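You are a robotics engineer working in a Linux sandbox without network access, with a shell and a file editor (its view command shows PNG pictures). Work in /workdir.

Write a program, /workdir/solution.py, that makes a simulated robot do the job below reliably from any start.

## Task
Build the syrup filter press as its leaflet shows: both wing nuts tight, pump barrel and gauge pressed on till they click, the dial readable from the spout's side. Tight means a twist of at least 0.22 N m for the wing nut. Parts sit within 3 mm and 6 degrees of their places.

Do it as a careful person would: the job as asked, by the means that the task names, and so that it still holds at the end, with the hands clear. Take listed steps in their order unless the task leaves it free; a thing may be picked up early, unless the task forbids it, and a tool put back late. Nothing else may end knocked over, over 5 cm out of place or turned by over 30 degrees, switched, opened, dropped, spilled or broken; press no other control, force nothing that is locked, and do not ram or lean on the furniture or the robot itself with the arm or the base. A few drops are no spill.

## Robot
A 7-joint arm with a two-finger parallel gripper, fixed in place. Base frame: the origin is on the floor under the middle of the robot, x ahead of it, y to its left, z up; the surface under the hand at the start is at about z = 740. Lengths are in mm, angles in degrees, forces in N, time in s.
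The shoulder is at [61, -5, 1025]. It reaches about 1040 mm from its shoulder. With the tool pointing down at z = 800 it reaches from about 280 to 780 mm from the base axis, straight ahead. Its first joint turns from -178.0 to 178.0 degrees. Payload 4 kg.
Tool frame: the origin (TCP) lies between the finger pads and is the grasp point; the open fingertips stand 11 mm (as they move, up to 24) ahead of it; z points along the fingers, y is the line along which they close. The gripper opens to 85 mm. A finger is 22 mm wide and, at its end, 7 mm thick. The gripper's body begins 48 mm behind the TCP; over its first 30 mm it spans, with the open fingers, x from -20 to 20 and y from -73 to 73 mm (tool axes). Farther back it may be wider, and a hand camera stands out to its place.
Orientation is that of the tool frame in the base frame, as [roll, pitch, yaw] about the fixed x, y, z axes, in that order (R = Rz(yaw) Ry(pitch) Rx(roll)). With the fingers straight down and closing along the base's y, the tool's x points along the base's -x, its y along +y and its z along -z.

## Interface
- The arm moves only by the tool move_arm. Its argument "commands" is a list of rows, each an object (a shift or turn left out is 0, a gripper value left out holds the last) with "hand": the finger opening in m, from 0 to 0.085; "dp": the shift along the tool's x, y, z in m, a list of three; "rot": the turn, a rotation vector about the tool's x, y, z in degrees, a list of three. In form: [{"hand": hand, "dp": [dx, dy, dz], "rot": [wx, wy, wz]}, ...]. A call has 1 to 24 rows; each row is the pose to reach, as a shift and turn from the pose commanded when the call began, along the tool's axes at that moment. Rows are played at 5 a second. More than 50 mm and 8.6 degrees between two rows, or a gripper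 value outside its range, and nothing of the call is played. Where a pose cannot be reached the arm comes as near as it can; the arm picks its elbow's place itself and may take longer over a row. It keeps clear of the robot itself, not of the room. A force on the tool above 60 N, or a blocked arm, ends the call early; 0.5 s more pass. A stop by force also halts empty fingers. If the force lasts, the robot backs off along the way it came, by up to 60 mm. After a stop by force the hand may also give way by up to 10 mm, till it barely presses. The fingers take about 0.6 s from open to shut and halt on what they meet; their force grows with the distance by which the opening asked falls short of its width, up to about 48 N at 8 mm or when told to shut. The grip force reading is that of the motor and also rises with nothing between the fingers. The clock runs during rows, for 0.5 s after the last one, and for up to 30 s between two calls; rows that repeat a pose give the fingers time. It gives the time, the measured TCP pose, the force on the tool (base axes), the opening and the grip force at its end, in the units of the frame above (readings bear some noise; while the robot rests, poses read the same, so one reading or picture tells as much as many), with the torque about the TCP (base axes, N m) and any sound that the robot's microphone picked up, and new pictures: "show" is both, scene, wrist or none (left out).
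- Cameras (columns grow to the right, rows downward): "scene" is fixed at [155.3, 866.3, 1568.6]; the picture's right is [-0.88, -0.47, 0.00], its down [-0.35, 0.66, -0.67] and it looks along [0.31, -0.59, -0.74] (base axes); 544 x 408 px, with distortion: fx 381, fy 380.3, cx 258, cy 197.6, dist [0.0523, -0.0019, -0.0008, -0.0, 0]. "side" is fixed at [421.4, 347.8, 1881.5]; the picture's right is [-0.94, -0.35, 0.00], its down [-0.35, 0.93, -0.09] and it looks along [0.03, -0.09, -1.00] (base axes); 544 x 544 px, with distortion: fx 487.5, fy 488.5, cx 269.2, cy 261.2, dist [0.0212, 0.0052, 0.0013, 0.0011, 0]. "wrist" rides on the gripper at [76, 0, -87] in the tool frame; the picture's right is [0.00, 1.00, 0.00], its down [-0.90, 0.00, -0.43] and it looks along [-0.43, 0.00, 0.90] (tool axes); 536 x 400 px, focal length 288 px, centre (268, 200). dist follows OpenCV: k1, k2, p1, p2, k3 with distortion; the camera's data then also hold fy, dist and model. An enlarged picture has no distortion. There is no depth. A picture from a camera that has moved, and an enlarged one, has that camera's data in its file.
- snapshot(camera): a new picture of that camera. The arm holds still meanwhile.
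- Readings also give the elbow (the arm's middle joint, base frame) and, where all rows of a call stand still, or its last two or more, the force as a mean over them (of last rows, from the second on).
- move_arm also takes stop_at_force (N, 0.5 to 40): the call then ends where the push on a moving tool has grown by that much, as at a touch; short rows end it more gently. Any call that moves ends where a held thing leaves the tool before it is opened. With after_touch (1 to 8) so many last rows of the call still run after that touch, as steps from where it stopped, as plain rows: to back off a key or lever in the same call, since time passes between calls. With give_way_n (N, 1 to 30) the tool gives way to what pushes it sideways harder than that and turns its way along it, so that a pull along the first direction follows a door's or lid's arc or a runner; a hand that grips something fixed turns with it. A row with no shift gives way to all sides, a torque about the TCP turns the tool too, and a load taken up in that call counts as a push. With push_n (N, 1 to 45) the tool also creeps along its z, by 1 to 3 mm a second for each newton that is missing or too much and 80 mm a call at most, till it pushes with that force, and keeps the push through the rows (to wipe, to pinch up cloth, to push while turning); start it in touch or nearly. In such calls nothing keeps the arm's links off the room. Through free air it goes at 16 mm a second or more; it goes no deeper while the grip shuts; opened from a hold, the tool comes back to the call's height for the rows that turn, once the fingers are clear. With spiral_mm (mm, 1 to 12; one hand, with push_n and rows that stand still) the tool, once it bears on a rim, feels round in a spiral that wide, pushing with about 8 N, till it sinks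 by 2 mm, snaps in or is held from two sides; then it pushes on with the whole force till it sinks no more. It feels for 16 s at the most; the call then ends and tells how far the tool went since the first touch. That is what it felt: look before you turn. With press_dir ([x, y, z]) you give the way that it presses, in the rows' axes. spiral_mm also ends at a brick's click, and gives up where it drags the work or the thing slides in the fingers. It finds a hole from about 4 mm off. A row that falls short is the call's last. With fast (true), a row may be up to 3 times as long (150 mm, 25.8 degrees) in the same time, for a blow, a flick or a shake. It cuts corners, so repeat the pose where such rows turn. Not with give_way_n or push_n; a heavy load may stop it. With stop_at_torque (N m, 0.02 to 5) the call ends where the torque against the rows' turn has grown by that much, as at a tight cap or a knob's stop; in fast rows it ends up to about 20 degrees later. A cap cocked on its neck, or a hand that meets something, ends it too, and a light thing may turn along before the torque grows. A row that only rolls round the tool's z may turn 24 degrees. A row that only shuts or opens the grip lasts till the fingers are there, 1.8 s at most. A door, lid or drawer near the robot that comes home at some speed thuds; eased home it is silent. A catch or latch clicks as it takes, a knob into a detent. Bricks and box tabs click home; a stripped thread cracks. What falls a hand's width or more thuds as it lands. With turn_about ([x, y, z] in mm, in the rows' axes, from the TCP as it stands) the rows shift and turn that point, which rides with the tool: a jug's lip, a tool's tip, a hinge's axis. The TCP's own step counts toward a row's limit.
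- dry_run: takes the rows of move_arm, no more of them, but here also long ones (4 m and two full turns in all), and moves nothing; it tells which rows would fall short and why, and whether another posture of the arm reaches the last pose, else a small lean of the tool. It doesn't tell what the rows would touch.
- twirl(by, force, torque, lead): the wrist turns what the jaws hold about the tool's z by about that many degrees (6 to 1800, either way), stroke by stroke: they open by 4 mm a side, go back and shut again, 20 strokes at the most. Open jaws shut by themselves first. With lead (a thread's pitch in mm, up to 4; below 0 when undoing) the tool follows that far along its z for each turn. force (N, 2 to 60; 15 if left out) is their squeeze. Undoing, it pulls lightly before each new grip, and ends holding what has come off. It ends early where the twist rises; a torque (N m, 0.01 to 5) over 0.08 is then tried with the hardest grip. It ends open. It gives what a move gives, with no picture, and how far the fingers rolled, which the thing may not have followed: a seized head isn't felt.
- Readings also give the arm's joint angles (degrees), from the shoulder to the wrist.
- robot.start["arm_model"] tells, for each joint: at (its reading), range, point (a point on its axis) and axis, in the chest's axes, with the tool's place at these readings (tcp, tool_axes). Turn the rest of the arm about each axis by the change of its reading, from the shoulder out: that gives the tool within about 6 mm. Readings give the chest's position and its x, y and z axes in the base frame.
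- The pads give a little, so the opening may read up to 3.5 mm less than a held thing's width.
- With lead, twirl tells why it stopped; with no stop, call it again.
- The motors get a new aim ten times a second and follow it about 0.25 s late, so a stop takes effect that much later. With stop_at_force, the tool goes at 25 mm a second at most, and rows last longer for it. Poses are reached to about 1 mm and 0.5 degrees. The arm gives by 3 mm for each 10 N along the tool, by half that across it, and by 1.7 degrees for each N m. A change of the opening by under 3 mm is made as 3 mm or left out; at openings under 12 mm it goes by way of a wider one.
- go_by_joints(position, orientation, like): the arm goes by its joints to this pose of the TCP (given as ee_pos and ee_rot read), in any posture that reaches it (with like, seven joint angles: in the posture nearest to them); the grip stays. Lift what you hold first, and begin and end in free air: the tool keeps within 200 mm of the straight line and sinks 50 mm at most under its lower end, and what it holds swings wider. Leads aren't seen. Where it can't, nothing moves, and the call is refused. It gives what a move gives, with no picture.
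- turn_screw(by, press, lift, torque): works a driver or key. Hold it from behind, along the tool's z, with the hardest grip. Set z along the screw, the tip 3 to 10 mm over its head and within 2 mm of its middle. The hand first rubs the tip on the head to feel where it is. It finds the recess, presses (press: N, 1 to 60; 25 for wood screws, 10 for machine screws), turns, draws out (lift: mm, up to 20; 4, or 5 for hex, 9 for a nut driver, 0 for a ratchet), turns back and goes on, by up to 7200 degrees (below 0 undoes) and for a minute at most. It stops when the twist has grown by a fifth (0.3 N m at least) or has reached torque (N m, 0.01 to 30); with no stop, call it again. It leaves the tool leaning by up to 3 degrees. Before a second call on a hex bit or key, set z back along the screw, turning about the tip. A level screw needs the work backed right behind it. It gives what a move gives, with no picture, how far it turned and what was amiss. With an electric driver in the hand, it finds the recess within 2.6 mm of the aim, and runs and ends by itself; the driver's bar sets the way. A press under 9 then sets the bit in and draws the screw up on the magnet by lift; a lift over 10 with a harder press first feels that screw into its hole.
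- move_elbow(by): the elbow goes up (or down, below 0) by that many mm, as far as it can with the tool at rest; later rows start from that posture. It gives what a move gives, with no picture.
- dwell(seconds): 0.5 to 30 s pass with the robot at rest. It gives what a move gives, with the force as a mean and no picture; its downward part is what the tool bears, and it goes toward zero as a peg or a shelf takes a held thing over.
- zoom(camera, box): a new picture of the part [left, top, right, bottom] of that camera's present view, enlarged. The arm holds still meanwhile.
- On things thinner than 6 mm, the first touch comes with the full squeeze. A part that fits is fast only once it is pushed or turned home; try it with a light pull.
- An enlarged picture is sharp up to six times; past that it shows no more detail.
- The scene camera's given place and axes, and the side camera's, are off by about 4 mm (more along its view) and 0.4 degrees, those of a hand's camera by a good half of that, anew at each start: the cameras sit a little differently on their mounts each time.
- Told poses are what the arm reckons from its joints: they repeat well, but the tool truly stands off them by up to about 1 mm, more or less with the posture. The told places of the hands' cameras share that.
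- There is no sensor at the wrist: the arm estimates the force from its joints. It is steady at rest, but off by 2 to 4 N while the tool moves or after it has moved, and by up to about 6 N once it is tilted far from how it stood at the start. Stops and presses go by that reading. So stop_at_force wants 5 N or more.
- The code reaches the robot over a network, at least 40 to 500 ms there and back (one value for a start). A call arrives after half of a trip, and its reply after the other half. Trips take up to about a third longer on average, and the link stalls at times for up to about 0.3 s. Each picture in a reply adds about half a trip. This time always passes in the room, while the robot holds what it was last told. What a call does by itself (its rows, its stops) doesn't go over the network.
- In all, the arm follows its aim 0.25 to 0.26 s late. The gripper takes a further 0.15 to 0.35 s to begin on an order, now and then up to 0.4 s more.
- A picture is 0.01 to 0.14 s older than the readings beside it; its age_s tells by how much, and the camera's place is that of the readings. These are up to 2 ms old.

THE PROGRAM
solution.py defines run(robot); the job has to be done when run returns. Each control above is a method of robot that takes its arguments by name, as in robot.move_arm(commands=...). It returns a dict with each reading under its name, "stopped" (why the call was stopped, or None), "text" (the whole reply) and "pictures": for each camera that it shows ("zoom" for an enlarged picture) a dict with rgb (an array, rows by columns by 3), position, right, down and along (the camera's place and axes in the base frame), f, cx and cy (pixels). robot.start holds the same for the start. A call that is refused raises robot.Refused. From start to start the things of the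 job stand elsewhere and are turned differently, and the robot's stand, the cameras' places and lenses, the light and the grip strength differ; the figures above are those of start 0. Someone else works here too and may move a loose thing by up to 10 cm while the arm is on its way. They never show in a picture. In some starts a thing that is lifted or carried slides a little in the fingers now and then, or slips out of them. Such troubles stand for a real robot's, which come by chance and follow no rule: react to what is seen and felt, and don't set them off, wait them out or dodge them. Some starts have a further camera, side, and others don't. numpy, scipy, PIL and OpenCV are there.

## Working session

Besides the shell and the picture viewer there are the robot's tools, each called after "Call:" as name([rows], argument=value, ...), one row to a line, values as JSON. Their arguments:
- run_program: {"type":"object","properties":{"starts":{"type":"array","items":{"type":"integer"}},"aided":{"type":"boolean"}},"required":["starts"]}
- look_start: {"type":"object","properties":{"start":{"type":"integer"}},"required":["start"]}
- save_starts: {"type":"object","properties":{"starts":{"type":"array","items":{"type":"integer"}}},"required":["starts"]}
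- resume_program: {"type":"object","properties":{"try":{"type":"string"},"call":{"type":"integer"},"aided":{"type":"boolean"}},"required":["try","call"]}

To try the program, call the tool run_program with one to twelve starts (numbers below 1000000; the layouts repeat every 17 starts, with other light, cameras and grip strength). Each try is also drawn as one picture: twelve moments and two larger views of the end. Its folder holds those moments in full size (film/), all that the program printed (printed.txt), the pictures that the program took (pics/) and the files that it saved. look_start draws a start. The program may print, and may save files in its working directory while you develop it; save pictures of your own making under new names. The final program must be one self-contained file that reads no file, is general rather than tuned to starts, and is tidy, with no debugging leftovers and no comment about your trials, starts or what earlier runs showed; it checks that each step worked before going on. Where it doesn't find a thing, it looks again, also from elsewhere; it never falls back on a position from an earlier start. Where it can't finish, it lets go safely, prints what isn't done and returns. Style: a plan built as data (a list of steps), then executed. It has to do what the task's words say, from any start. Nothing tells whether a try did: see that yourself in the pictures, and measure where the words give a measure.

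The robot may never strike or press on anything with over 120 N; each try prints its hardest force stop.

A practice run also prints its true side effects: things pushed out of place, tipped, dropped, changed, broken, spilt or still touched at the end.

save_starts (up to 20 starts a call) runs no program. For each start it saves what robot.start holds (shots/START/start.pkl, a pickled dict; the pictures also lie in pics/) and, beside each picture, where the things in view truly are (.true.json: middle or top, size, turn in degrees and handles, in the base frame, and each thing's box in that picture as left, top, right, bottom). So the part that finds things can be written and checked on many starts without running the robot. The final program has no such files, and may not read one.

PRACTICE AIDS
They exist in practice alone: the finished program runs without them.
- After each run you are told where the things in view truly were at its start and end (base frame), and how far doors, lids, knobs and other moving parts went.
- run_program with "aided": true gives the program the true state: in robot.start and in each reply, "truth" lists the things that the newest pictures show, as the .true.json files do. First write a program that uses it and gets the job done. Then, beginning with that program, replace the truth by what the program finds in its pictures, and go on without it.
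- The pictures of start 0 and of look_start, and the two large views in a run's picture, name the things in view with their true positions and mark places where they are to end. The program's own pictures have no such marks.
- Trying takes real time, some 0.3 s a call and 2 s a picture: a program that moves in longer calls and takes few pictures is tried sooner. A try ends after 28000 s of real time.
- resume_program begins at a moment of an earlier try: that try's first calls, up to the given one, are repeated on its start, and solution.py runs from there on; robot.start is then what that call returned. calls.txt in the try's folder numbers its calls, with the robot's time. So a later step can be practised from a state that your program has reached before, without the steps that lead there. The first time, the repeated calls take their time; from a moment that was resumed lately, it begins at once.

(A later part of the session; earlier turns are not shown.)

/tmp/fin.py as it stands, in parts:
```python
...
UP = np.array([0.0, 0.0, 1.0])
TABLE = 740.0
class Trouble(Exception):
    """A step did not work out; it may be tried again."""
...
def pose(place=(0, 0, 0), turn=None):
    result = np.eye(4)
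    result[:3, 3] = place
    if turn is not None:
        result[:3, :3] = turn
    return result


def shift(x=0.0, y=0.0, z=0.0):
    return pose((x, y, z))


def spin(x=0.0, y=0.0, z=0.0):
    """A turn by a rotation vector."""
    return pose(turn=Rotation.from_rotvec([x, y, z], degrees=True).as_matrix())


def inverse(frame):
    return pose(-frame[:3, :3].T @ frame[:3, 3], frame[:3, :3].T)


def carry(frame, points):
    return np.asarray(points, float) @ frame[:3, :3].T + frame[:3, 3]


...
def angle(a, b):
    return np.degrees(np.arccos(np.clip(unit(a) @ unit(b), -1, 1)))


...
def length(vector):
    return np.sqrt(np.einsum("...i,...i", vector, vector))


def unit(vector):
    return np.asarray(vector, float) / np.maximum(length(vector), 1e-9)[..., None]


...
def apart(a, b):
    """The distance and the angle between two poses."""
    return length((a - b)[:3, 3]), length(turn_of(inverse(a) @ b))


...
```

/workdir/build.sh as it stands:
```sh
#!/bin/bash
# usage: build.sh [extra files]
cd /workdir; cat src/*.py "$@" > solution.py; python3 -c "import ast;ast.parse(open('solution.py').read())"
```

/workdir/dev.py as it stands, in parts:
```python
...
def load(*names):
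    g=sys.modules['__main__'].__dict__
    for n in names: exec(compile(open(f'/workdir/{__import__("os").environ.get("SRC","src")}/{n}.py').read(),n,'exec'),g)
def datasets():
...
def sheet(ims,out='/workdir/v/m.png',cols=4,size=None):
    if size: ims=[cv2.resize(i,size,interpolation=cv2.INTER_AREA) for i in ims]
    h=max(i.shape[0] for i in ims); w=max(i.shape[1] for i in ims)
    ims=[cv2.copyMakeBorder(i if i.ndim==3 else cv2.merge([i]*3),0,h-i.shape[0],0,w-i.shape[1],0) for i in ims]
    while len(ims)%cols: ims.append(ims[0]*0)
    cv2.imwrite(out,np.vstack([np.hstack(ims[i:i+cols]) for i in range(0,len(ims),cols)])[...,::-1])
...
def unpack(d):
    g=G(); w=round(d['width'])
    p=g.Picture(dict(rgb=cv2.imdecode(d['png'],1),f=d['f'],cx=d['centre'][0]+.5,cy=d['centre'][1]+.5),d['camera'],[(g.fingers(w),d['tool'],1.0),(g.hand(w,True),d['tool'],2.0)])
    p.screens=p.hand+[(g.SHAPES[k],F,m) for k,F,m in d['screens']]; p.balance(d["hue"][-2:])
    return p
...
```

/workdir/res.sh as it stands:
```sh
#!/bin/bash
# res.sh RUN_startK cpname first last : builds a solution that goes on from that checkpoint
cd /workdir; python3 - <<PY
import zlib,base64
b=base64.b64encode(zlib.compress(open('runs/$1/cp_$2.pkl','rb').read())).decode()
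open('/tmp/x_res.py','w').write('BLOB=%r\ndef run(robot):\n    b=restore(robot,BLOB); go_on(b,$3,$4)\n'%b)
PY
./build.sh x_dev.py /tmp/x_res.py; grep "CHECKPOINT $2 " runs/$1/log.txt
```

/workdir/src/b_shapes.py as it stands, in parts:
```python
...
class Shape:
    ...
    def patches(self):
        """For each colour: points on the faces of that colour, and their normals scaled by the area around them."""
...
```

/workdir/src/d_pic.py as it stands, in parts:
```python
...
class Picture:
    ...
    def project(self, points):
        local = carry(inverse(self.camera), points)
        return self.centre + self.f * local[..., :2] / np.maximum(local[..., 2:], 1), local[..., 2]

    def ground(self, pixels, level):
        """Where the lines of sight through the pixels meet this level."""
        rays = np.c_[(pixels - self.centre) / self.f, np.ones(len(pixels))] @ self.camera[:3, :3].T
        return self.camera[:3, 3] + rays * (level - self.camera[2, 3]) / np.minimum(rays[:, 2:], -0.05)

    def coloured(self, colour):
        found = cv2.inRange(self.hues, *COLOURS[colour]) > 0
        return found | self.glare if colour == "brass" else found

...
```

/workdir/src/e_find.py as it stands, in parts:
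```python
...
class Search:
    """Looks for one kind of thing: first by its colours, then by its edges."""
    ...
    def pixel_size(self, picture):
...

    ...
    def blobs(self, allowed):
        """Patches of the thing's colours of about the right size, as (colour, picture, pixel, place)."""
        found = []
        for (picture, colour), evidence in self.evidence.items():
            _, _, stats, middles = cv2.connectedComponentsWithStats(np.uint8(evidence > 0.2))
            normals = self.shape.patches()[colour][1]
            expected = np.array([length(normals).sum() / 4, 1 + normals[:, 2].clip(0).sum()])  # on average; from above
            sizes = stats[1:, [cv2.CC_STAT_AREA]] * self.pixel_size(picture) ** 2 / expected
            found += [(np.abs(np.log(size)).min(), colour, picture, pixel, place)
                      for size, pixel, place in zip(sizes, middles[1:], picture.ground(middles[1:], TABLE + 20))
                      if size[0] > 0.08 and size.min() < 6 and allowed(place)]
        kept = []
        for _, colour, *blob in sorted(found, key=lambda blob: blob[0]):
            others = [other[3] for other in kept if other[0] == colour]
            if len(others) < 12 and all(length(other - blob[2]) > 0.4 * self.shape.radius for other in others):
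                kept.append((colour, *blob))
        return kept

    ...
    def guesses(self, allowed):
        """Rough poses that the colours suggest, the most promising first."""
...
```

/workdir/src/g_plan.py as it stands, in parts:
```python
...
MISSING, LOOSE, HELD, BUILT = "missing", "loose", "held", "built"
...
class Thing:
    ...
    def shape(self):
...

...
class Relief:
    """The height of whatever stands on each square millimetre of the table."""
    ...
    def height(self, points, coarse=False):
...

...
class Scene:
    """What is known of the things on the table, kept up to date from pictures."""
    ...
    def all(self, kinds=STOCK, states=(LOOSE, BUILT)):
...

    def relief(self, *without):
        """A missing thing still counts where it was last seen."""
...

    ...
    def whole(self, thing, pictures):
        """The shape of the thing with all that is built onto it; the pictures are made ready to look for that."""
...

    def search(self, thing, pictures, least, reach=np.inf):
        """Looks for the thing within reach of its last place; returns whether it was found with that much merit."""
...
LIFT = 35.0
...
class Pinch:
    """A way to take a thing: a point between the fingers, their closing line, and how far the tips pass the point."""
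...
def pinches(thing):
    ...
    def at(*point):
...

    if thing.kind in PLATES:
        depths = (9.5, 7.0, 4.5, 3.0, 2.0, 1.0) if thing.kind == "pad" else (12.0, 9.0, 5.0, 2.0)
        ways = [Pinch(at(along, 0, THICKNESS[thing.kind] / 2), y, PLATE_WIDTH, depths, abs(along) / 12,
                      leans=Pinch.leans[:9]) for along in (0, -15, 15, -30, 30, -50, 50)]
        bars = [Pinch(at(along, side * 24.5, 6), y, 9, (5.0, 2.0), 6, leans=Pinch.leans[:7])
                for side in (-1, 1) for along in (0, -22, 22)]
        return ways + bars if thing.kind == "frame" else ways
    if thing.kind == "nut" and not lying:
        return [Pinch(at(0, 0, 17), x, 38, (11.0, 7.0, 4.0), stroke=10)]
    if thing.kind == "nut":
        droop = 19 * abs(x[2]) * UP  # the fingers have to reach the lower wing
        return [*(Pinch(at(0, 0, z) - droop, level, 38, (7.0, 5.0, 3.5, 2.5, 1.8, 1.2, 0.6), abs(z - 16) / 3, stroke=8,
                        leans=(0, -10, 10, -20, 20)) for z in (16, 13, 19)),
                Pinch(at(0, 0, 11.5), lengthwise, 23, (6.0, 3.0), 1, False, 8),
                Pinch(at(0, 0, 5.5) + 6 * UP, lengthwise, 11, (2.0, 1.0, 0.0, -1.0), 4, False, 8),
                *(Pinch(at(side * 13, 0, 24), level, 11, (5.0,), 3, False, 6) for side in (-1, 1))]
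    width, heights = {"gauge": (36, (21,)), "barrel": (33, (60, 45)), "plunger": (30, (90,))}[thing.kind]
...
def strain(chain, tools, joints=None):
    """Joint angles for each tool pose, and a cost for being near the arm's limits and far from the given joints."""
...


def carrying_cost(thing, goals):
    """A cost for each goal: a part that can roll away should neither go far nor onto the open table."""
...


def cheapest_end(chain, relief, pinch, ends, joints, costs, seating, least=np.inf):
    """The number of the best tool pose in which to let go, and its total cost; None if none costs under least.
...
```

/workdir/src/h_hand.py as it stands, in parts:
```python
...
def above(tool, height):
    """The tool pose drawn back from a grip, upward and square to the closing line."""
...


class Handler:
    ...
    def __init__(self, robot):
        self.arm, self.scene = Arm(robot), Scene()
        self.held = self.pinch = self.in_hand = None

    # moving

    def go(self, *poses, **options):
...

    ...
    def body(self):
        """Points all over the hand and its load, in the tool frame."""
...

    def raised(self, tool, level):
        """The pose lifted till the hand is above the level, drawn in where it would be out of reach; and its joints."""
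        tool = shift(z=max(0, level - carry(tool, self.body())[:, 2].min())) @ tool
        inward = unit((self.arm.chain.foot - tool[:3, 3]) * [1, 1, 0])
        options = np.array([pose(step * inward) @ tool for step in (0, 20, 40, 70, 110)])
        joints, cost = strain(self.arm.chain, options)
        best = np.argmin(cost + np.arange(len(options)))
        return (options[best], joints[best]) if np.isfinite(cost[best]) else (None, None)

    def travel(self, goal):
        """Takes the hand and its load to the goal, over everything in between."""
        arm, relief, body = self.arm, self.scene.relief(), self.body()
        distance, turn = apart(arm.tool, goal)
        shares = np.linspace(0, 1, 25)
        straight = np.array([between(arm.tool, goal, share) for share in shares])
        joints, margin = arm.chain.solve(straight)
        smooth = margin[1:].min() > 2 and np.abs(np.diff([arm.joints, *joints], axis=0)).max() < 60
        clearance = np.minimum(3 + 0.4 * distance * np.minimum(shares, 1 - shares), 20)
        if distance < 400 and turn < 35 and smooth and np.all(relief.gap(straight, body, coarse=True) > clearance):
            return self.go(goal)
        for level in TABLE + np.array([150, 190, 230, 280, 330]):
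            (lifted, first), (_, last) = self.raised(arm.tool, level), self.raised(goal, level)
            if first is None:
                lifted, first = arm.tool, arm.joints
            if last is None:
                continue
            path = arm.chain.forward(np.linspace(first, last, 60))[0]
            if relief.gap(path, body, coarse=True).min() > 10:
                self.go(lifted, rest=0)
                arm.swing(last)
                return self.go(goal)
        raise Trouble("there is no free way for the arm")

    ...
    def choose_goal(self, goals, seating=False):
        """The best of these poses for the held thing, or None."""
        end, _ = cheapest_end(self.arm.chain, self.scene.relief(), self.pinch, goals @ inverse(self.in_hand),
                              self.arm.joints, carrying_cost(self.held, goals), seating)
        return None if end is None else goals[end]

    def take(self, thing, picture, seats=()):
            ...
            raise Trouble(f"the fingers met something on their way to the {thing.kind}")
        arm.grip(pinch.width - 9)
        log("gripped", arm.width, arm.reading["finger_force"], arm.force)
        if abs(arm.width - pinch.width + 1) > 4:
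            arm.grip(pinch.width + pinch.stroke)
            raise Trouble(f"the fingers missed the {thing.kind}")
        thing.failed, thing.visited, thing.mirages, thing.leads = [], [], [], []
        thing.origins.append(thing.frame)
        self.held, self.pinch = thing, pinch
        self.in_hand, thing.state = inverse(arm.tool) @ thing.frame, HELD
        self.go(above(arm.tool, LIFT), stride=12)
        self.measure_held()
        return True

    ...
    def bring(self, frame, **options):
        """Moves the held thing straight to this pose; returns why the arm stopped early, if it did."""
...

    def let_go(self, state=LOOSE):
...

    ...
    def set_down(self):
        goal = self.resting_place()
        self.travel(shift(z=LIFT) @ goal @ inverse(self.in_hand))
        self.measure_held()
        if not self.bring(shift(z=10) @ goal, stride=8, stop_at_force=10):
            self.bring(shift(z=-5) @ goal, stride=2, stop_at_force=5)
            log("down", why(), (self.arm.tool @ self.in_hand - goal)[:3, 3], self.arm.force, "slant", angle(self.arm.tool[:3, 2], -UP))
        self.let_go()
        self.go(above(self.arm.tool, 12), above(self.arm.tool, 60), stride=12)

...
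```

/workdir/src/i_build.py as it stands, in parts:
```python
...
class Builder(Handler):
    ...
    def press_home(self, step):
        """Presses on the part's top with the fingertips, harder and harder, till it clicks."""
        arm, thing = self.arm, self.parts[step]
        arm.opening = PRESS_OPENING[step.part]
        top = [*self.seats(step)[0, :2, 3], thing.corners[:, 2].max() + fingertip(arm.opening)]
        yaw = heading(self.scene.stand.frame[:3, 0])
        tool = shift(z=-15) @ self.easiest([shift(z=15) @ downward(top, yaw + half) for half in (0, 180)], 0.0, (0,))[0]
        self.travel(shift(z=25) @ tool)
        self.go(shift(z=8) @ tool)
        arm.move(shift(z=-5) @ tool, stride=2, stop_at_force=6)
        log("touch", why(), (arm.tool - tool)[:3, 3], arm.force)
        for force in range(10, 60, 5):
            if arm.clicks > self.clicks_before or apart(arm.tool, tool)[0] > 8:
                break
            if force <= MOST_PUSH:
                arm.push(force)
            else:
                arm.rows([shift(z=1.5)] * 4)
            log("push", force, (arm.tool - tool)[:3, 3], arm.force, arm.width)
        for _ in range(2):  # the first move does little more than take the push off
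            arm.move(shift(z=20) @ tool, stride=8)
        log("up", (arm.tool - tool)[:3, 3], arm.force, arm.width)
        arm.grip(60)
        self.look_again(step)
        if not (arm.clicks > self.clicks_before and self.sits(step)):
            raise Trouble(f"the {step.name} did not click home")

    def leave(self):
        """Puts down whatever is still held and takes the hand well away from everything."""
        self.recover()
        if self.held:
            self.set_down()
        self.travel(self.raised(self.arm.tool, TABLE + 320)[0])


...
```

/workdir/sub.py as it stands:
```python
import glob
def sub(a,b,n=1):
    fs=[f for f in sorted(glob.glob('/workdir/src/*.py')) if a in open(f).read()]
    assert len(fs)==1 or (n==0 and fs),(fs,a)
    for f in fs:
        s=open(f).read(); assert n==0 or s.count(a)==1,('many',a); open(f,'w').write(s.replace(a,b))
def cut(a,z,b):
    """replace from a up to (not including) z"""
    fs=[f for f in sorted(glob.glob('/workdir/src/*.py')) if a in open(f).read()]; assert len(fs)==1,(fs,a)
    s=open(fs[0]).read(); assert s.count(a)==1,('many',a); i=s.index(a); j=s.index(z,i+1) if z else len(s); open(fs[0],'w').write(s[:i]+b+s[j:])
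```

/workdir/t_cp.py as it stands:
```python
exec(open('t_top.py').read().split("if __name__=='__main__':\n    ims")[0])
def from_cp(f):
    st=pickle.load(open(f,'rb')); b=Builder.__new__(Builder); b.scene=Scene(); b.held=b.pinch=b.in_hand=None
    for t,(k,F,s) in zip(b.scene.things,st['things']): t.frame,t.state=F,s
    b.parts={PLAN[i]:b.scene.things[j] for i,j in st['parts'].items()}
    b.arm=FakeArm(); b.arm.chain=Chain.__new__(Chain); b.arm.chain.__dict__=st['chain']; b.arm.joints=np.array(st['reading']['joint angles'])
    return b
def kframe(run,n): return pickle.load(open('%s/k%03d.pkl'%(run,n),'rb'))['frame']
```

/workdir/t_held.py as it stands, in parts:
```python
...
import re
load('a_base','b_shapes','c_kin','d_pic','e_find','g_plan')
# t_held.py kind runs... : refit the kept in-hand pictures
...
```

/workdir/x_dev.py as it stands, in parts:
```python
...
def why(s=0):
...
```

```bash
cd /workdir && export OMP_NUM_THREADS=1 && cat > /tmp/t15.py <<'E'
import os,sys; os.chdir('/workdir'); sys.path.insert(0,'/workdir')
from dev import *
load('a_base','b_shapes','c_kin','d_pic','e_find','g_plan')
def log(*a): print(*[np.round(x,2) if not isinstance(x,str) else x for x in a])
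def keep(*a): pass
def scene_of(run,s):
    d=pickle.load(open('runs/%s/s%03d.pkl'%(run,s),'rb'))
    pics=[unpack(q) for q in d['pics']]
    sc=Scene()
    for t,(k,F,st) in zip(sc.things,d['things']): t.frame,t.state=F,st
    return sc,pics
if __name__=='__main__':
  for run,s,P in (('025_start81',1,(608,355,757)),('025_start83',1,(266,719,749)),('025_start85',1,(576,612,755))):
    sc,pics=scene_of(run,s); P=np.array(P,float)
    t=[t for t in sc.things if t.kind=='nut' and t.state==MISSING][0]
    se=Search('nut',sc.whole(t,pics),pics,sc.relief(t))
    leaflet=Relief(sc.all(('leaflet',)))
    def allowed(place): return length((place - sc.stand.middle)[:2]) < 750 and 200 < length(place[:2]) < 1100 and leaflet.height(place, True) < TABLE + 20
    print(run,'allowed',allowed(P))
    found=[]
    for (picture, colour), evidence in se.evidence.items():
        _, _, stats, middles = cv2.connectedComponentsWithStats(np.uint8(evidence > 0.2))
        normals = se.shape.patches()[colour][1]
        expected = np.array([length(normals).sum() / 4, 1 + normals[:, 2].clip(0).sum()])
        sizes = stats[1:, [cv2.CC_STAT_AREA]] * se.pixel_size(picture) ** 2 / expected
        found += [(np.abs(np.log(size)).min(), size, place) for size, pixel, place in zip(sizes, middles[1:], picture.ground(middles[1:], TABLE + 20)) if size[0] > 0.08 and size.min() < 6 and allowed(place)]
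    found.sort(key=lambda f:f[0]); print(len(found))
    for i,f in enumerate(found):
        if i<14 or length((f[2]-P)[:2])<25: print(i,round(f[0],2),f[1],f[2],'<<<' if length((f[2]-P)[:2])<25 else '')
    print([ (g[:3,3].round()) for g in se.guesses(allowed)])
E
python3 /tmp/t15.py
```

```text
025_start81 allowed True
148
0 0.02 [0.98 1.77] [367.91 463.77 760.  ] 
1 0.04 [0.54 0.96] [ 710.41 -199.06  760.  ] 
2 0.04 [1.04 1.87] [374.5  462.11 760.  ] 
3 0.05 [0.58 1.05] [317.   464.36 760.  ] 
4 0.05 [0.53 0.95] [336.99 122.38 760.  ] 
5 0.06 [0.53 0.95] [ 674.65 -253.49  760.  ] 
6 0.06 [0.59 1.06] [317.49 463.81 760.  ] 
7 0.06 [0.94 1.69] [380.28 146.28 760.  ] 
8 0.06 [0.52 0.94] [919.4  -63.26 760.  ] 
9 0.06 [0.59 1.06] [378.79 340.22 760.  ] 
10 0.07 [0.6  1.07] [782.82 482.1  760.  ] 
11 0.07 [0.52 0.93] [ 677.59 -241.74  760.  ] 
12 0.07 [0.6  1.07] [372.64 154.82 760.  ] 
13 0.07 [0.6  1.08] [ 816.78 -229.67  760.  ] 
22 0.15 [0.65 1.16] [607.44 355.12 760.  ] <<<
30 0.21 [0.81 1.46] [605.88 355.93 760.  ] <<<
[array([366., 461., 756.]), array([ 818., -223.,  756.]), array([ 812., -223.,  771.]), array([ 815., -235.,  761.]), array([ 817., -232.,  757.]), array([372., 465., 771.]), array([374., 456., 757.]), array([375., 465., 748.])]
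025_start83 allowed True
114
0 0.03 [0.54 0.97] [431.17 472.4  760.  ] 
1 0.05 [0.53 0.95] [754.15 194.83 760.  ] 
2 0.05 [1.05 1.88] [300.02 381.36 760.  ] 
3 0.06 [0.53 0.94] [305.99 350.16 760.  ] 
4 0.06 [0.59 1.06] [697.34 235.47 760.  ] 
5 0.07 [1.07 1.92] [638.82 302.24 760.  ] 
6 0.07 [0.52 0.93] [259.76 217.94 760.  ] 
7 0.08 [0.92 1.65] [133.98 404.84 760.  ] 
8 0.08 [0.51 0.92] [109.14 435.52 760.  ] 
9 0.1 [0.62 1.11] [  6.16 534.2  760.  ] 
10 0.11 [0.5 0.9] [ 24.29 454.09 760.  ] 
11 0.11 [1.11 2.  ] [168.99 300.17 760.  ] 
12 0.11 [0.9  1.61] [ 524.53 -262.72  760.  ] 
13 0.12 [1.13 2.03] [556.46 -13.98 760.  ] 
48 0.65 [1.91 3.43] [262.24 711.65 760.  ] <<<
[array([131., 408., 756.]), array([ 15., 455., 756.]), array([  9., 454., 771.]), array([138., 399., 771.]), array([  1., 453., 761.]), array([136., 401., 748.]), array([133., 393., 761.]), array([ 12., 453., 748.])]
025_start85 allowed True
99
0 0.02 [1.02 1.83] [326.87 438.15 760.  ] 
1 0.06 [0.94 1.69] [678.12 519.19 760.  ] 
2 0.07 [0.52 0.93] [155.75 262.13 760.  ] 
3 0.08 [0.6  1.08] [649.33 124.62 760.  ] 
4 0.08 [0.6  1.09] [328.66 433.47 760.  ] 
5 0.08 [0.92 1.65] [659.86 181.4  760.  ] 
6 0.09 [0.51 0.91] [272.19 512.04 760.  ] 
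7 0.1 [0.91 1.63] [ 462.04 -384.57  760.  ] 
8 0.12 [0.63 1.12] [330.85 576.62 760.  ] 
9 0.12 [0.63 1.13] [386.46 108.13 760.  ] 
10 0.13 [1.13 2.04] [ 636.51 -386.24  760.  ] 
11 0.14 [0.64 1.15] [658.64 178.16 760.  ] 
12 0.14 [0.64 1.15] [560.57 403.55 760.  ] 
13 0.14 [0.87 1.55] [622.24 310.66 760.  ] 
19 0.24 [1.28 2.29] [578.   610.29 760.  ] <<<
[array([560., 405., 748.]), array([624., 337., 757.]), array([674., 186., 757.]), array([559., 397., 756.]), array([620., 330., 757.]), array([674., 191., 757.]), array([618., 329., 757.]), array([656., 176., 756.])]
```

```bash
cd /workdir && export OMP_NUM_THREADS=1 && cat > /tmp/t16.py <<'E'
exec(open('/tmp/t15.py').read().split("if __name__")[0])
ims=[]
for run,s,P in (('025_start81',1,(608,355,757)),('025_start83',1,(266,719,749)),('025_start85',1,(576,612,755))):
    sc,pics=scene_of(run,s); P=np.array(P,float)
    for p in pics:
        px,z=p.project(P)
        if z>0 and np.all(px>10) and np.all(px<p.size-10):
            m=p.coloured('brass'); im=p.rgb.copy(); ims+=[p.rgb.copy()]
            d=np.uint8(np.clip(-p.hues[...,2]/0.6,0,1)*255); im=cv2.merge([d,d*m,d*m]); ims.append(im)
            u,v=px.astype(int); print(p.hues[v-6:v+7,u-6:u+7][m[v-6:v+7,u-6:u+7]].mean(0))
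            break
sheet(ims,cols=2)
E
python3 /tmp/t16.py
```

```text
[-0.78  0.03 -0.36]
[-0.49  0.02 -0.29]
[-0.6  -0.   -0.29]
```

View /workdir/v/m.png

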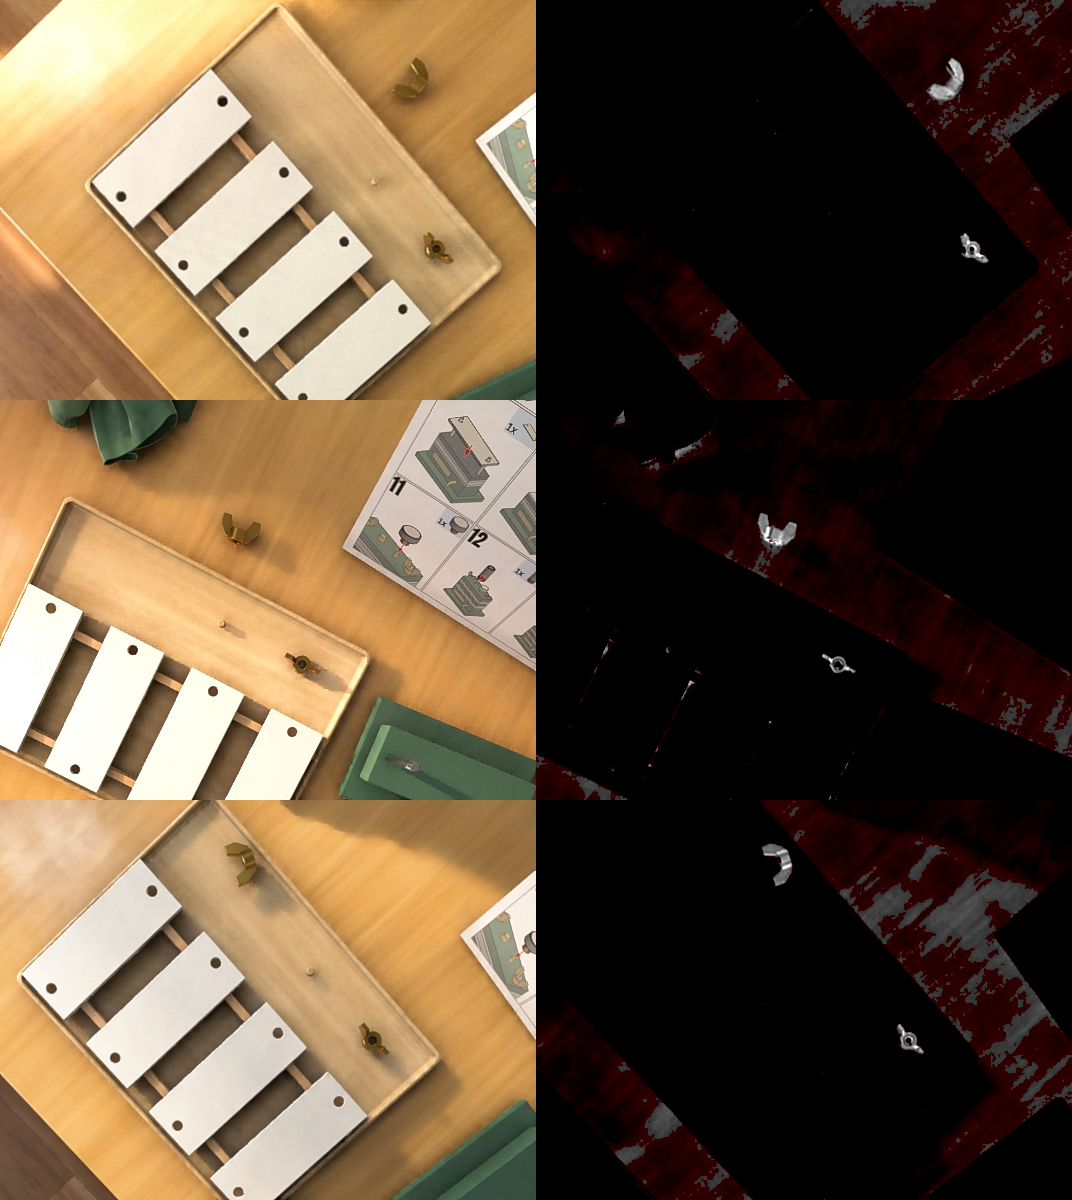

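```bash
cd /workdir && export OMP_NUM_THREADS=1 && rm -rf src_old7 && cp -r src src_old7 && python3 - <<'E'
from sub import *
cut('''        """Patches of the thing's colours of about the right size''','''        kept = []''','''        """Patches of the thing's colours, as (colour, picture, pixel, place).

        Those are kept that come nearest to the right size and look least like the grain of the wood.
        """
        found = []
        for (picture, colour), evidence in self.evidence.items():
            _, patches, stats, middles = cv2.connectedComponentsWithStats(np.uint8(evidence > 0.2))
            normals, areas = self.shape.patches()[colour][1], stats[1:, cv2.CC_STAT_AREA]
            expected = np.array([length(normals).sum() / 4, 1 + normals[:, 2].clip(0).sum()])  # on average; from above
            sizes = areas[:, None] * self.pixel_size(picture) ** 2 / expected
            woody = np.bincount(patches.ravel(), picture.coloured("bare").ravel())[1:] / areas
            misfits, places = np.abs(np.log(sizes)).min(1) + 3 * woody, picture.ground(middles[1:], TABLE + 20)
            found += [(misfit, colour, picture, pixel, place)
                      for misfit, size, pixel, place in zip(misfits, sizes, middles[1:], places)
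                      if size[0] > 0.08 and size.min() < 6 and allowed(place)]
''')
E
cat > /tmp/t17.py <<'E'
exec(open('/tmp/t15.py').read().split("if __name__")[0])
for run,S in (('025_start81',(1,2,3)),('025_start83',(1,2,3)),('025_start85',(1,2,3))):
  for s in S:
    sc,pics=scene_of(run,s); print(run,s)
    for t in sc.things:
        if t.kind=='nut': t.state=MISSING; t.frame=None
    for t in sc.things:
        if t.kind=='nut': sc.search(t,pics,0.25)
E
python3 /tmp/t17.py
```

```text
025_start81 1
search nut 0.59 [699.73 481.61 748.78] 92.14
search nut 0.54 [608.65 356.33 742.41] 4.3
025_start81 2
search nut 0.57 [607.82 356.53 745.44] 3.21
search nut 0.0
025_start81 3
search nut 0.6 [699.04 481.09 748.35] 89.69
search nut 0.6 [607.17 356.17 746.9 ] 2.54
025_start83 1
search nut 0.55 [258.21 707.43 754.33] 86.33
search nut 0.48 [284.32 576.09 746.34] 4.52
025_start83 2
search nut 0.58 [284.57 575.73 744.49] 3.13
search nut 0.0
025_start83 3
search nut 0.64 [258.24 709.73 750.01] 87.94
search nut 0.58 [284.65 574.93 745.19] 4.97
025_start85 1
search nut 0.65 [588.7  607.59 756.43] 94.37
search nut 0.6 [560.34 405.14 743.5 ] 0.69
025_start85 2
search nut 0.64 [561.44 405.21 742.95] 3.18
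search nut 0.08 [586.76 605.71 756.69] 89.08
025_start85 3
search nut 0.65 [589.04 607.95 752.78] 89.12
search nut 0.63 [560.6  403.94 742.68] 2.1
```

```bash
cd /workdir && grep -hE "^ *[0-9]+ (touch|push [0-9]+) " runs/025_start8[0-5]/log.txt | cut -c1-90 | head -70
```

```text
 1286 touch TOUCH [-0.2 0.0 0.3] [1.7 -1.5 3.1]
 1288 push 10 [-0.2 0.0 0.1] [0.3 -2.2 9.3] 14.40
 1290 push 15 [-0.2 0.0 0.0] [-1.3 -3.1 16.1] 14.40
 1291 push 20 [-0.2 0.0 -0.1] [-2.6 -3.8 21.3] 14.40
 1293 push 25 [-0.1 0.0 -0.2] [-3.4 -4.3 24.7] 14.80
 1295 push 30 [-0.8 -1.1 -1.1] [-6.2 -6.7 31.0] 12.00
 1426 touch TOUCH [0.2 0.9 0.8] [0.5 -1.0 2.2]
 1427 push 10 [0.3 0.5 0.7] [0.1 -0.8 10.7] 22.80
 1429 push 15 [0.8 0.1 0.5] [-0.5 -1.1 14.8] 22.80
 1430 push 20 [1.0 0.1 -0.0] [-1.3 -1.6 19.6] 23.20
 1432 push 25 [1.2 0.5 -0.9] [-2.0 -2.7 25.9] 23.60
 1434 push 30 [2.2 0.5 -1.4] [-2.3 -3.3 30.5] 23.60
 1436 push 35 [0.8 0.8 -5.1] [-5.9 -3.3 34.4] 23.60
 1702 touch TOUCH [0.3 0.1 0.0] [-1.6 -0.9 1.9]
 1704 push 10 [0.4 0.2 -0.2] [-3.3 -1.8 10.9] 14.40
 1706 push 15 [0.4 0.3 -0.3] [-4.5 -2.3 14.1] 14.40
 1708 push 20 [0.4 0.4 -0.4] [-6.2 -2.8 20.6] 14.80
 1709 push 25 [0.4 0.5 -0.4] [-7.6 -3.2 25.6] 14.80
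 1711 push 30 [0.1 0.3 -1.3] [-9.8 -4.2 30.0] 12.90
 1624 touch None [-0.1 0.3 -0.9] [0.9 2.6 6.2]
 1626 push 10 [0.0 0.4 -1.0] [-0.4 1.8 9.9] 13.50
 1628 push 15 [0.0 0.5 -1.1] [-1.8 1.2 15.0] 14.10
 1629 push 20 [0.1 0.5 -1.2] [-3.1 0.6 20.1] 14.10
 1631 push 25 [-0.2 0.3 -2.1] [-4.9 -0.8 25.4] 14.40
 1821 touch TOUCH [-0.5 -0.0 1.1] [4.1 3.0 2.3]
 1823 push 10 [0.3 0.1 1.1] [2.5 3.6 9.9] 23.70
 1825 push 15 [0.8 0.5 0.9] [1.2 2.0 15.3] 24.00
 1826 push 20 [0.6 1.0 0.3] [-0.1 2.5 20.0] 24.00
 1829 push 25 [0.8 0.8 -0.2] [-0.3 2.2 25.3] 20.70
 1830 push 30 [1.3 1.3 0.5] [1.3 1.0 4.7] 20.70
 1832 push 35 [2.5 2.7 -3.5] [2.4 3.6 1.7] 23.10
 1455 touch TOUCH [-0.3 0.1 0.1] [-1.0 0.7 0.6]
 1456 push 10 [-0.2 0.1 -0.0] [-2.5 -1.1 9.5] 13.90
 1458 push 15 [-0.1 0.1 -0.1] [-3.7 -2.5 16.0] 13.90
 1460 push 20 [-0.0 0.1 -0.2] [-4.5 -3.6 20.6] 14.50
 1462 push 25 [0.1 0.2 -0.3] [-5.3 -4.8 25.3] 14.50
 1463 push 30 [0.1 0.2 -0.3] [-6.3 -5.8 30.1] 14.80
 1465 push 35 [-0.1 -0.1 -1.2] [-8.6 -7.6 35.0] 14.80
 1604 touch TOUCH [-0.1 -0.6 1.6] [-0.8 -1.1 1.5]
 1606 push 10 [0.4 0.2 1.5] [-1.7 -2.1 9.7] 23.60
 1608 push 15 [-0.0 0.2 0.8] [-2.5 -2.6 14.8] 24.00
 1609 push 20 [-1.4 -1.3 -7.0] [-3.8 -5.6 9.6] 26.40
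 1612 push 25 [-0.0 0.8 -18.1] [-2.8 -4.1 20.5] 29.60
 1684 touch TOUCH [0.5 -0.1 0.3] [0.6 0.3 0.8]
 1686 push 10 [0.7 0.3 -0.1] [-1.2 -1.7 10.6] 23.60
 1687 push 15 [0.2 0.2 -0.6] [-2.6 -4.3 12.6] 23.60
 1689 push 20 [0.8 0.9 -1.2] [-4.0 -4.0 19.6] 24.00
 1690 push 25 [0.8 0.7 -2.0] [-4.9 -3.8 24.8] 24.00
 1693 push 30 [0.8 -0.4 -5.7] [-4.5 -8.4 29.1] 22.80
 1368 touch TOUCH [0.0 0.1 0.0] [1.1 -1.2 -0.9]
 1370 push 10 [0.1 0.1 -0.1] [-1.2 -1.7 9.2] 13.70
 1371 push 15 [0.1 0.1 -0.2] [-2.8 -2.0 15.4] 13.70
 1373 push 20 [0.1 0.1 -0.3] [-4.2 -2.1 21.7] 13.70
 1374 push 25 [0.1 0.1 -0.4] [-5.3 -2.3 26.1] 14.10
 1376 push 30 [-0.1 -0.1 -1.2] [-6.9 -2.4 29.1] 14.10
 1495 touch TOUCH [-0.3 0.6 0.4] [0.4 0.1 0.4]
 1496 push 10 [0.9 0.5 -0.3] [-0.1 0.0 9.7] 23.20
 1498 push 15 [0.2 1.1 -4.1] [-3.9 -1.8 13.9] 23.20
 1466 touch TOUCH [0.2 0.6 -0.5] [-0.3 1.0 1.3]
 1468 push 10 [0.2 0.7 -0.7] [-2.5 0.2 9.9] 13.50
 1470 push 15 [0.2 0.8 -0.8] [-4.1 -0.6 16.1] 13.50
 1471 push 20 [0.2 0.8 -0.9] [-5.0 -0.8 19.0] 13.50
 1473 push 25 [-0.0 1.0 -1.8] [-6.7 -2.0 24.0] 14.00
 1611 touch TOUCH [-0.2 -0.3 1.5] [2.6 -0.1 1.3]
 1612 push 10 [0.3 0.4 1.5] [1.4 -1.0 9.7] 23.20
 1614 push 15 [0.8 0.6 0.6] [1.0 -1.7 15.6] 23.20
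 1616 push 20 [-0.9 0.6 -3.3] [-0.7 -2.2 18.1] 23.50
```

```bash
cd /workdir && awk '$1>=1815 && $1<=1860' runs/025_start82/log.txt | cut -c1-220; echo; awk '$1>=1595 && $1<=1640' runs/025_start83/log.txt | cut -c1-160; for d in runs/02[2345]_*; do awk -v d=$d '/=====/{s=$3} s=="pump" && / push [0-9]+ /{l=$0} s=="pump" && / up /{print d, l}' $d/log.txt; done | cut -c6-100
```

```text
 1821 touch TOUCH [-0.5 -0.0 1.1] [4.1 3.0 2.3]
 1823 push 10 [0.3 0.1 1.1] [2.5 3.6 9.9] 23.70
 1825 push 15 [0.8 0.5 0.9] [1.2 2.0 15.3] 24.00
 1826 push 20 [0.6 1.0 0.3] [-0.1 2.5 20.0] 24.00
 1829 push 25 [0.8 0.8 -0.2] [-0.3 2.2 25.3] 20.70
 1830    STOP move_arm stopped in row 1: the held thing left the tool; the commanded pose is now the measured one
 1830 push 30 [1.3 1.3 0.5] [1.3 1.0 4.7] 20.70
 1832    HEARD snap
 1832    STOP move_arm stopped in row 5: the force on the tool passed its limit at 60 N (the readings are from after the stop); the commanded pose is now the measured one
 1832 push 35 [2.5 2.7 -3.5] [2.4 3.6 1.7] 23.10
 1835 up [-0.1 0.3 20.2] [0.2 0.0 -0.4] 23.10
 1840 measure stand 0.67 [0.4 -0.7 -0.1] [-0.1 0.0 0.1] k167
 1840 measure barrel 0.61 [-0.3 0.2 -3.7] [-0.9 1.1 1.9] k168
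 1840 sits pump barrel [-0.0 -0.1 2.1] 1.43 1.43
 1840 CHECKPOINT 12 call 804 cpu 347
 1840 ===== plunger
 1850 search plunger 0.51 [687.4 -60.8 740.4] 0.16 k169 k170
 1850   tray 0.46 [-1.1 -1.0 -0.0]
 1850 sits plunger [180.7 -218.4 -140.8] 0.16 0.16
 1850 grip plunger 30 True slant 0.06 [-0.0 -0.0 99.6]
 1858 measure plunger 0.54 [-0.2 -0.2 0.6] [0.0 0.0 -0.5] k171
 1858 grip plunger 30 True slant 0.12 [-0.0 -0.0 99.6]

 1604 touch TOUCH [-0.1 -0.6 1.6] [-0.8 -1.1 1.5]
 1606 push 10 [0.4 0.2 1.5] [-1.7 -2.1 9.7] 23.60
 1608 push 15 [-0.0 0.2 0.8] [-2.5 -2.6 14.8] 24.00
 1609 push 20 [-1.4 -1.3 -7.0] [-3.8 -5.6 9.6] 26.40
 1612 push 25 [-0.0 0.8 -18.1] [-2.8 -4.1 20.5] 29.60
 1613    STOP move_arm stopped in row 5: the held thing left the tool; the commanded pose is now the measured one
 1615 up [0.1 0.3 20.2] [-0.3 0.8 0.2] 29.20
 1619 measure stand 0.63 [0.2 -0.1 -0.1] [0.0 0.0 0.1] k158
 1619 measure barrel 0.10 [0.6 0.2 1.1] [0.1 -0.4 0.0] k159
 1619 TROUBLE the barrel is not where it was
 1624 CHECKPOINT t1 call 796 cpu 336
 1626 search barrel 0.42 [363.8 433.6 862.2] 12.24
 1631 search barrel 0.63 [367.7 435.6 868.2] 10.54 k160 k161
 1631 sits pump barrel [-0.2 -0.3 5.8] 10.54 10.54
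 1631 grip barrel 33 True slant 10.54 [-0.0 0.0 69.3]
 1637 measure barrel 0.68 [0.1 -0.0 0.2] [-0.2 -0.3 -1.8] k162
 1637 grip barrel 33 True slant 10.50 [0.1 0.0 69.3]
022_start51  1535 push 25 [0.0 0.5 -3.9] [-1.6 0.3 24.6] 23.20
022_start52  1853 push 35 [0.7 1.2 -5.1] [-7.9 -3.0 35.4] 23.20
022_start53  1681 push 15 [0.7 -0.3 -3.6] [-1.7 -0.9 12.1] 23.60
022_start54  1577 push 25 [0.1 0.1 -3.9] [-4.3 -3.7 24.8] 20.80
022_start55  1552 push 20 [-0.0 1.2 -3.8] [-2.1 -3.1 15.6] 23.50
022_start57  2130 push 25 [-0.6 0.3 -4.3] [-8.5 -1.9 25.9] 21.10
022_start58  3350 push 25 [3.5 7.5 -3.2] [3.1 4.8 23.9] 23.90
022_start58  3380 push 35 [-0.6 0.8 -3.1] [-2.4 -5.7 35.3] 21.70
022_start59  1553 push 20 [-0.7 0.1 -2.8] [-2.0 -4.7 17.1] 23.60
022_start60  2199 push 25 [-0.8 1.0 -4.1] [-2.6 -3.0 24.9] 23.10
022_start61  1665 push 30 [1.1 -0.0 -5.6] [-7.9 -6.5 26.2] 23.20
023_start63  1859 push 20 [0.7 -0.5 -3.6] [-3.1 -0.1 13.8] 24.00
023_start64  1387 push 30 [-0.5 0.7 -3.4] [-8.6 -2.5 31.2] 23.00
023_start65  1588 push 20 [0.7 -0.9 -3.3] [-1.9 -3.2 20.4] 23.20
023_start67  1452 push 30 [0.6 1.1 -4.4] [-6.3 -0.6 29.9] 23.50
023_start70  1812 push 30 [0.1 0.4 -5.0] [-6.7 -0.2 29.6] 24.00
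023_start73  1609 push 20 [0.4 0.9 -4.0] [-2.7 -5.7 20.7] 23.60
023_start74  1609 push 30 [0.2 1.0 -3.3] [-2.0 -1.1 0.7] 22.80
023_start75  1934 push 30 [0.5 0.1 -4.6] [-1.6 0.7 1.2] 23.20
025_start80  1436 push 35 [0.8 0.8 -5.1] [-5.9 -3.3 34.4] 23.60
025_start82  1832 push 35 [2.5 2.7 -3.5] [2.4 3.6 1.7] 23.10
025_start83  1612 push 25 [-0.0 0.8 -18.1] [-2.8 -4.1 20.5] 29.60
025_start83  1693 push 30 [0.8 -0.4 -5.7] [-4.5 -8.4 29.1] 22.80
025_start84  1498 push 15 [0.2 1.1 -4.1] [-3.9 -1.8 13.9] 23.20
025_start85  1616 push 20 [-0.9 0.6 -3.3] [-0.7 -2.2 18.1] 23.50
025_start86  1556 push 25 [0.2 -0.1 -4.1] [-4.3 -2.3 24.5] 23.70
025_start87  1431 push 20 [-0.4 0.8 -3.2] [-2.5 -2.2 18.3] 24.00
025_start88  1900 push 25 [0.5 0.8 -3.8] [0.1 -6.4 22.8] 24.00
025_start89  1527 push 25 [-0.2 1.6 -4.0] [-2.3 -4.6 25.1] 23.60
025_start90  1411 push 30 [0.4 1.0 -4.6] [-2.4 -1.8 30.2] 23.50
025_start91  1402 push 20 [0.6 0.9 -4.1] [-1.3 1.3 14.9] 23.70
```

```bash
cd /workdir && export OMP_NUM_THREADS=1 && python3 - <<'E'
from sub import *
cut('''    def raised(self, tool, level):''','''    def travel(self, goal):''','''    def raised(self, tool, below, level):
        """The pose lifted till the hand is above the level, and its joints; below are the joints before the lift.

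        It is drawn in where it would be out of reach, and rolled where a joint would have to pass its stop.
        """
        tool = shift(z=max(0, level - carry(tool, self.body())[:, 2].min())) @ tool
        inward = unit((self.arm.chain.foot - tool[:3, 3]) * [1, 1, 0])
        steps, rolls = np.reshape(np.meshgrid((0, 20, 40, 70, 110), (0, -20, 20, -40, 40)), (2, -1))
        options = np.array([pose(step * inward) @ tool @ spin(z=roll) for step, roll in zip(steps, rolls)])
        joints, cost = strain(self.arm.chain, options)
        cost[np.abs(joints - below).max(1) > 180] = np.inf
        best = np.argmin(cost + steps / 25 + np.abs(rolls) / 4)
        return (options[best], joints[best]) if np.isfinite(cost[best]) else (None, None)

''')
sub('''            (lifted, first), (_, last) = self.raised(arm.tool, level), self.raised(goal, level)
''','''            (lifted, first), (_, last) = self.raised(arm.tool, arm.joints, level), self.raised(goal, joints[-1], level)
''')
sub('''        self.travel(self.raised(self.arm.tool, TABLE + 320)[0])''','''        self.travel(self.raised(self.arm.tool, self.arm.joints, TABLE + 320)[0])''')
sub('''        self.held = self.pinch = self.in_hand = None
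''','''        self.held = self.pinch = self.in_hand = None
        self.unreached = []  # places to which the arm did not get with the held thing
''')
sub('''        end, _ = cheapest_end(self.arm.chain, self.scene.relief(), self.pinch, goals @ inverse(self.in_hand),
                              self.arm.joints, carrying_cost(self.held, goals), seating)
''','''        costs = carrying_cost(self.held, goals)
        for place in self.unreached:
            costs[length(goals[:, :3, 3] - place) < 40] = np.inf
        end, _ = cheapest_end(self.arm.chain, self.scene.relief(), self.pinch, goals @ inverse(self.in_hand),
                              self.arm.joints, costs, seating)
''')
sub('''        self.held, self.pinch = thing, pinch
''','''        self.held, self.pinch, self.unreached = thing, pinch, []
''')
cut('''        if not self.bring(shift(z=10) @ goal, stride=8, stop_at_force=10):''','''        self.let_go()
        self.go(above(self.arm.tool, 12), above(self.arm.tool, 60)''','''        touched = (self.bring(shift(z=10) @ goal, stride=8, stop_at_force=10)
                   or self.bring(shift(z=-5) @ goal, stride=2, stop_at_force=5))
        log("down", why(), (self.arm.tool @ self.in_hand - goal)[:3, 3], self.arm.force, "slant", angle(self.arm.tool[:3, 2], -UP))
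        if apart(self.held.frame, goal)[0] > (LIFT + 5 if touched else 15):
            self.unreached.append(goal[:3, 3])
            raise Trouble(f"the {self.held.kind} did not get down to its resting place")
''')
sub('''apart(arm.tool, tool)[0] > 8:''','''apart(arm.tool, tool)[0] > 5:''')
sub('''        return [Pinch(at(0, 0, 17), x, 38, (11.0, 7.0, 4.0), stroke=10)]''','''        return [Pinch(at(0, 0, 17), x, 38, (11.0, 7.0, 4.0), stroke=10),
                Pinch(at(0, 0, 5.5), y, 18, (4.0, 2.0, 0.0), 2, False, 8)]''')
E
grep -n "raised" *.py src/*.py | grep -v "^solution\|^src/h\|^src/i"; awk 'length>120 && !/^ *log\(/' src/*.py; sed -i 's/b.held=b.pinch=b.in_hand=None/b.held=b.pinch=b.in_hand=None; b.unreached=[]/' t_cp.py; grep -n "down None\|down TOUCH" runs/025_start8[15]/log.txt | grep -v "push down" | head -20; grep -n CHECKPOINT runs/025_start81/log.txt runs/025_start85/log.txt | cut -c1-90
(timeout 550 python3 t_find.py 0 1 3 5 6 7 > /tmp/f1.txt 2>&1 &  timeout 550 python3 t_find.py 8 9 10 13 14 15 > /tmp/f2.txt 2>&1; wait); cat /tmp/f1.txt /tmp/f2.txt
```

```text
src/g_plan.py:429:        # How far each pose has to be raised to pass over the other things, and over the thing itself.
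runs/025_start81/log.txt:318: 1142 down None [0.2 -0.3 -1.8] [-1.6 -2.0 4.9] slant 21.90
runs/025_start81/log.txt:330: 1194 down None [0.4 0.5 131.7] [0.2 0.2 0.0] slant 60.76
runs/025_start81/log.txt:345: 1254 down TOUCH [-0.7 0.0 -1.9] [-1.9 -1.0 1.9] slant 20.00
runs/025_start81/log.txt:357: 1300 down TOUCH [-0.0 0.4 -2.7] [-3.8 -1.3 1.6] slant 57.03
runs/025_start81/log.txt:445: 1771 down TOUCH [0.4 0.1 0.1] [-4.4 -1.3 0.2] slant 58.90
runs/025_start85/log.txt:294:  977 down TOUCH [-0.0 0.4 -2.0] [-0.8 -0.7 -0.1] slant 6.80
runs/025_start85/log.txt:306: 1032 down None [5.4 5.7 81.8] [1.9 1.5 -1.3] slant 61.15
runs/025_start85/log.txt:394: 1539 down TOUCH [-0.1 -0.6 0.4] [-0.1 -0.1 0.4] slant 48.50
runs/025_start81/log.txt:53:  197 CHECKPOINT 1 call 119 cpu 166
runs/025_start81/log.txt:68:  239 CHECKPOINT t1 call 142 cpu 171
runs/025_start81/log.txt:90:  289 CHECKPOINT 2 call 177 cpu 181
runs/025_start81/log.txt:113:  343 CHECKPOINT 3 call 211 cpu 195
runs/025_start81/log.txt:136:  401 CHECKPOINT 4 call 247 cpu 210
runs/025_start81/log.txt:159:  458 CHECKPOINT 5 call 283 cpu 226
runs/025_start81/log.txt:182:  513 CHECKPOINT 6 call 317 cpu 243
runs/025_start81/log.txt:204:  566 CHECKPOINT 7 call 351 cpu 257
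runs/025_start81/log.txt:227:  626 CHECKPOINT 8 call 389 cpu 277
runs/025_start81/log.txt:264:  910 CHECKPOINT 9 call 456 cpu 292
runs/025_start81/log.txt:401: 1630 CHECKPOINT 10 call 786 cpu 415
runs/025_start81/log.txt:432: 1718 CHECKPOINT 11 call 847 cpu 424
runs/025_start81/log.txt:460: 1811 CHECKPOINT t2 call 898 cpu 441
runs/025_start81/log.txt:525: 2267 CHECKPOINT t3 call 1067 cpu 734
runs/025_start81/log.txt:590: 2735 CHECKPOINT t4 call 1237 cpu 1043
runs/025_start81/log.txt:655: 3185 CHECKPOINT t5 call 1407 cpu 1330
runs/025_start81/log.txt:723: 3651 CHECKPOINT t6 call 1581 cpu 1626
runs/025_start81/log.txt:790: 4142 CHECKPOINT t7 call 1752 cpu 1961
runs/025_start85/log.txt:51:  191 CHECKPOINT 1 call 116 cpu 164
runs/025_start85/log.txt:70:  229 CHECKPOINT t1 call 138 cpu 173
runs/025_start85/log.txt:90:  269 CHECKPOINT t2 call 164 cpu 185
runs/025_start85/log.txt:117:  335 CHECKPOINT 2 call 206 cpu 206
runs/025_start85/log.txt:140:  390 CHECKPOINT 3 call 240 cpu 221
runs/025_start85/log.txt:163:  448 CHECKPOINT 4 call 276 cpu 236
runs/025_start85/log.txt:186:  510 CHECKPOINT 5 call 314 cpu 251
runs/025_start85/log.txt:209:  565 CHECKPOINT 6 call 348 cpu 267
runs/025_start85/log.txt:228:  618 CHECKPOINT 7 call 386 cpu 274
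runs/025_start85/log.txt:246:  665 CHECKPOINT 8 call 420 cpu 287
runs/025_start85/log.txt:281:  939 CHECKPOINT 9 call 487 cpu 296
runs/025_start85/log.txt:352: 1399 CHECKPOINT 10 call 668 cpu 322
runs/025_start85/log.txt:381: 1480 CHECKPOINT 11 call 726 cpu 330
runs/025_start85/log.txt:421: 1622 CHECKPOINT 12 call 813 cpu 351
runs/025_start85/log.txt:439: 1673 CHECKPOINT 13 call 851 cpu 360
runs/025_start85/log.txt:440: 1679 CHECKPOINT t3 call 853 cpu 360
0 [ 0.26 -0.46]
  gauge      m0.53 d[-1.5 -4.4  6.9] yaw -151 tilt 23/0
  nut        m0.27 d[ 2.4 -2.4  5.4] yaw 174 tilt 55/0 total 96
1 [ 0.29 -0.56]
  gauge      m0.51 d[-5.1 -0.2  8.6] yaw -110 tilt 30/0 total 83
3 [ 0.22 -0.45]
  nut        m0.65 d[-1.6 -2.8  7.9] yaw 0 tilt 93/90 total 76
5 [ 0.24 -0.48]
  pad        m0.67 d[ 4.5  3.2 18.5] yaw -0 tilt 16/0
  waffle     m0.68 d[-1.7 -1.7 -6.3] yaw -0 tilt 2/0
  nut        m0.42 d[1.3 1.  0.9] yaw -178 tilt 8/0 total 97
6 [ 0.25 -0.5 ]
  pad        m0.69 d[-2.1  0.7  7.3] yaw 0 tilt 5/0 total 98
7 [ 0.26 -0.47]
  pad        m0.80 d[-1.6 -1.4  5.4] yaw -0 tilt 9/0
  waffle     m0.50 d[ -6.4   0.2 -10.5] yaw 0 tilt 8/0
  frame      m0.56 d[-2.8 -1.4 -4.8] yaw 180 tilt 3/10
  gauge      m0.57 d[-3.2 -3.2  1.4] yaw 82 tilt 9/0 total 81
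8 [ 0.29 -0.5 ]
  waffle     m0.56 d[ 1.5 -2.2  1.6] yaw -180 tilt 36/0 total 85
9 [ 0.25 -0.49]
  pad        m0.72 d[-3.5 -1.  19.1] yaw -180 tilt 12/0
  waffle     m0.60 d[-3.5  0.2 -9. ] yaw 180 tilt 2/0 total 81
10 [ 0.24 -0.48]
  pad        m0.65 d[-0.7  1.7 -1. ] yaw -0 tilt 22/0
  pad        m0.73 d[0.2 1.9 4.8] yaw 180 tilt 9/0
  pad        m0.74 d[-1.7  1.2  5.6] yaw -0 tilt 10/0
  plunger    m0.62 d[ 1.4  2.7 -6.3] yaw 79 tilt 0/0
  barrel     m0.50 d[2.4 3.  9. ] yaw 0 tilt 89/90 total 83
13 [ 0.25 -0.49]
  pad        m0.76 d[ 1.5 -0.8  8.1] yaw 180 tilt 2/0
  pad        m0.60 d[ 2.  -0.2  1. ] yaw -0 tilt 19/0
  pad        m0.74 d[ 1.1 -0.3  7. ] yaw 180 tilt 3/0
  pad        m0.68 d[ 2.2  0.1 11.7] yaw -0 tilt 6/0
  nut        m0.63 d[ 0.8 -1.6  7.8] yaw 1 tilt 91/90 total 100
14 [ 0.3  -0.53]
  pad        m0.78 d[ 2.9  3.7 10.2] yaw 0 tilt 3/0
  pad        m0.57 d[4.8 4.6 0.4] yaw -0 tilt 8/0
  pad        m0.58 d[ 3.1  5.7 13.2] yaw -0 tilt 5/0
  barrel     m0.47 d[ 4.4 -0.5  8.9] yaw -1 tilt 85/90
  gauge      m0.52 d[ 2.8  0.5 -1.7] yaw -132 tilt 7/0
  nut        m0.60 d[ 4.6  4.8 -2.6] yaw -3 tilt 86/90 total 86
15 [ 0.26 -0.48]
  nut        m0.55 d[-1.7 -2.   7.7] yaw -2 tilt 85/90 total 94
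```

```bash
cd /workdir && ./res.sh 025_start85 9 9 10
```

```text
  939 CHECKPOINT 9 call 487 cpu 296
```

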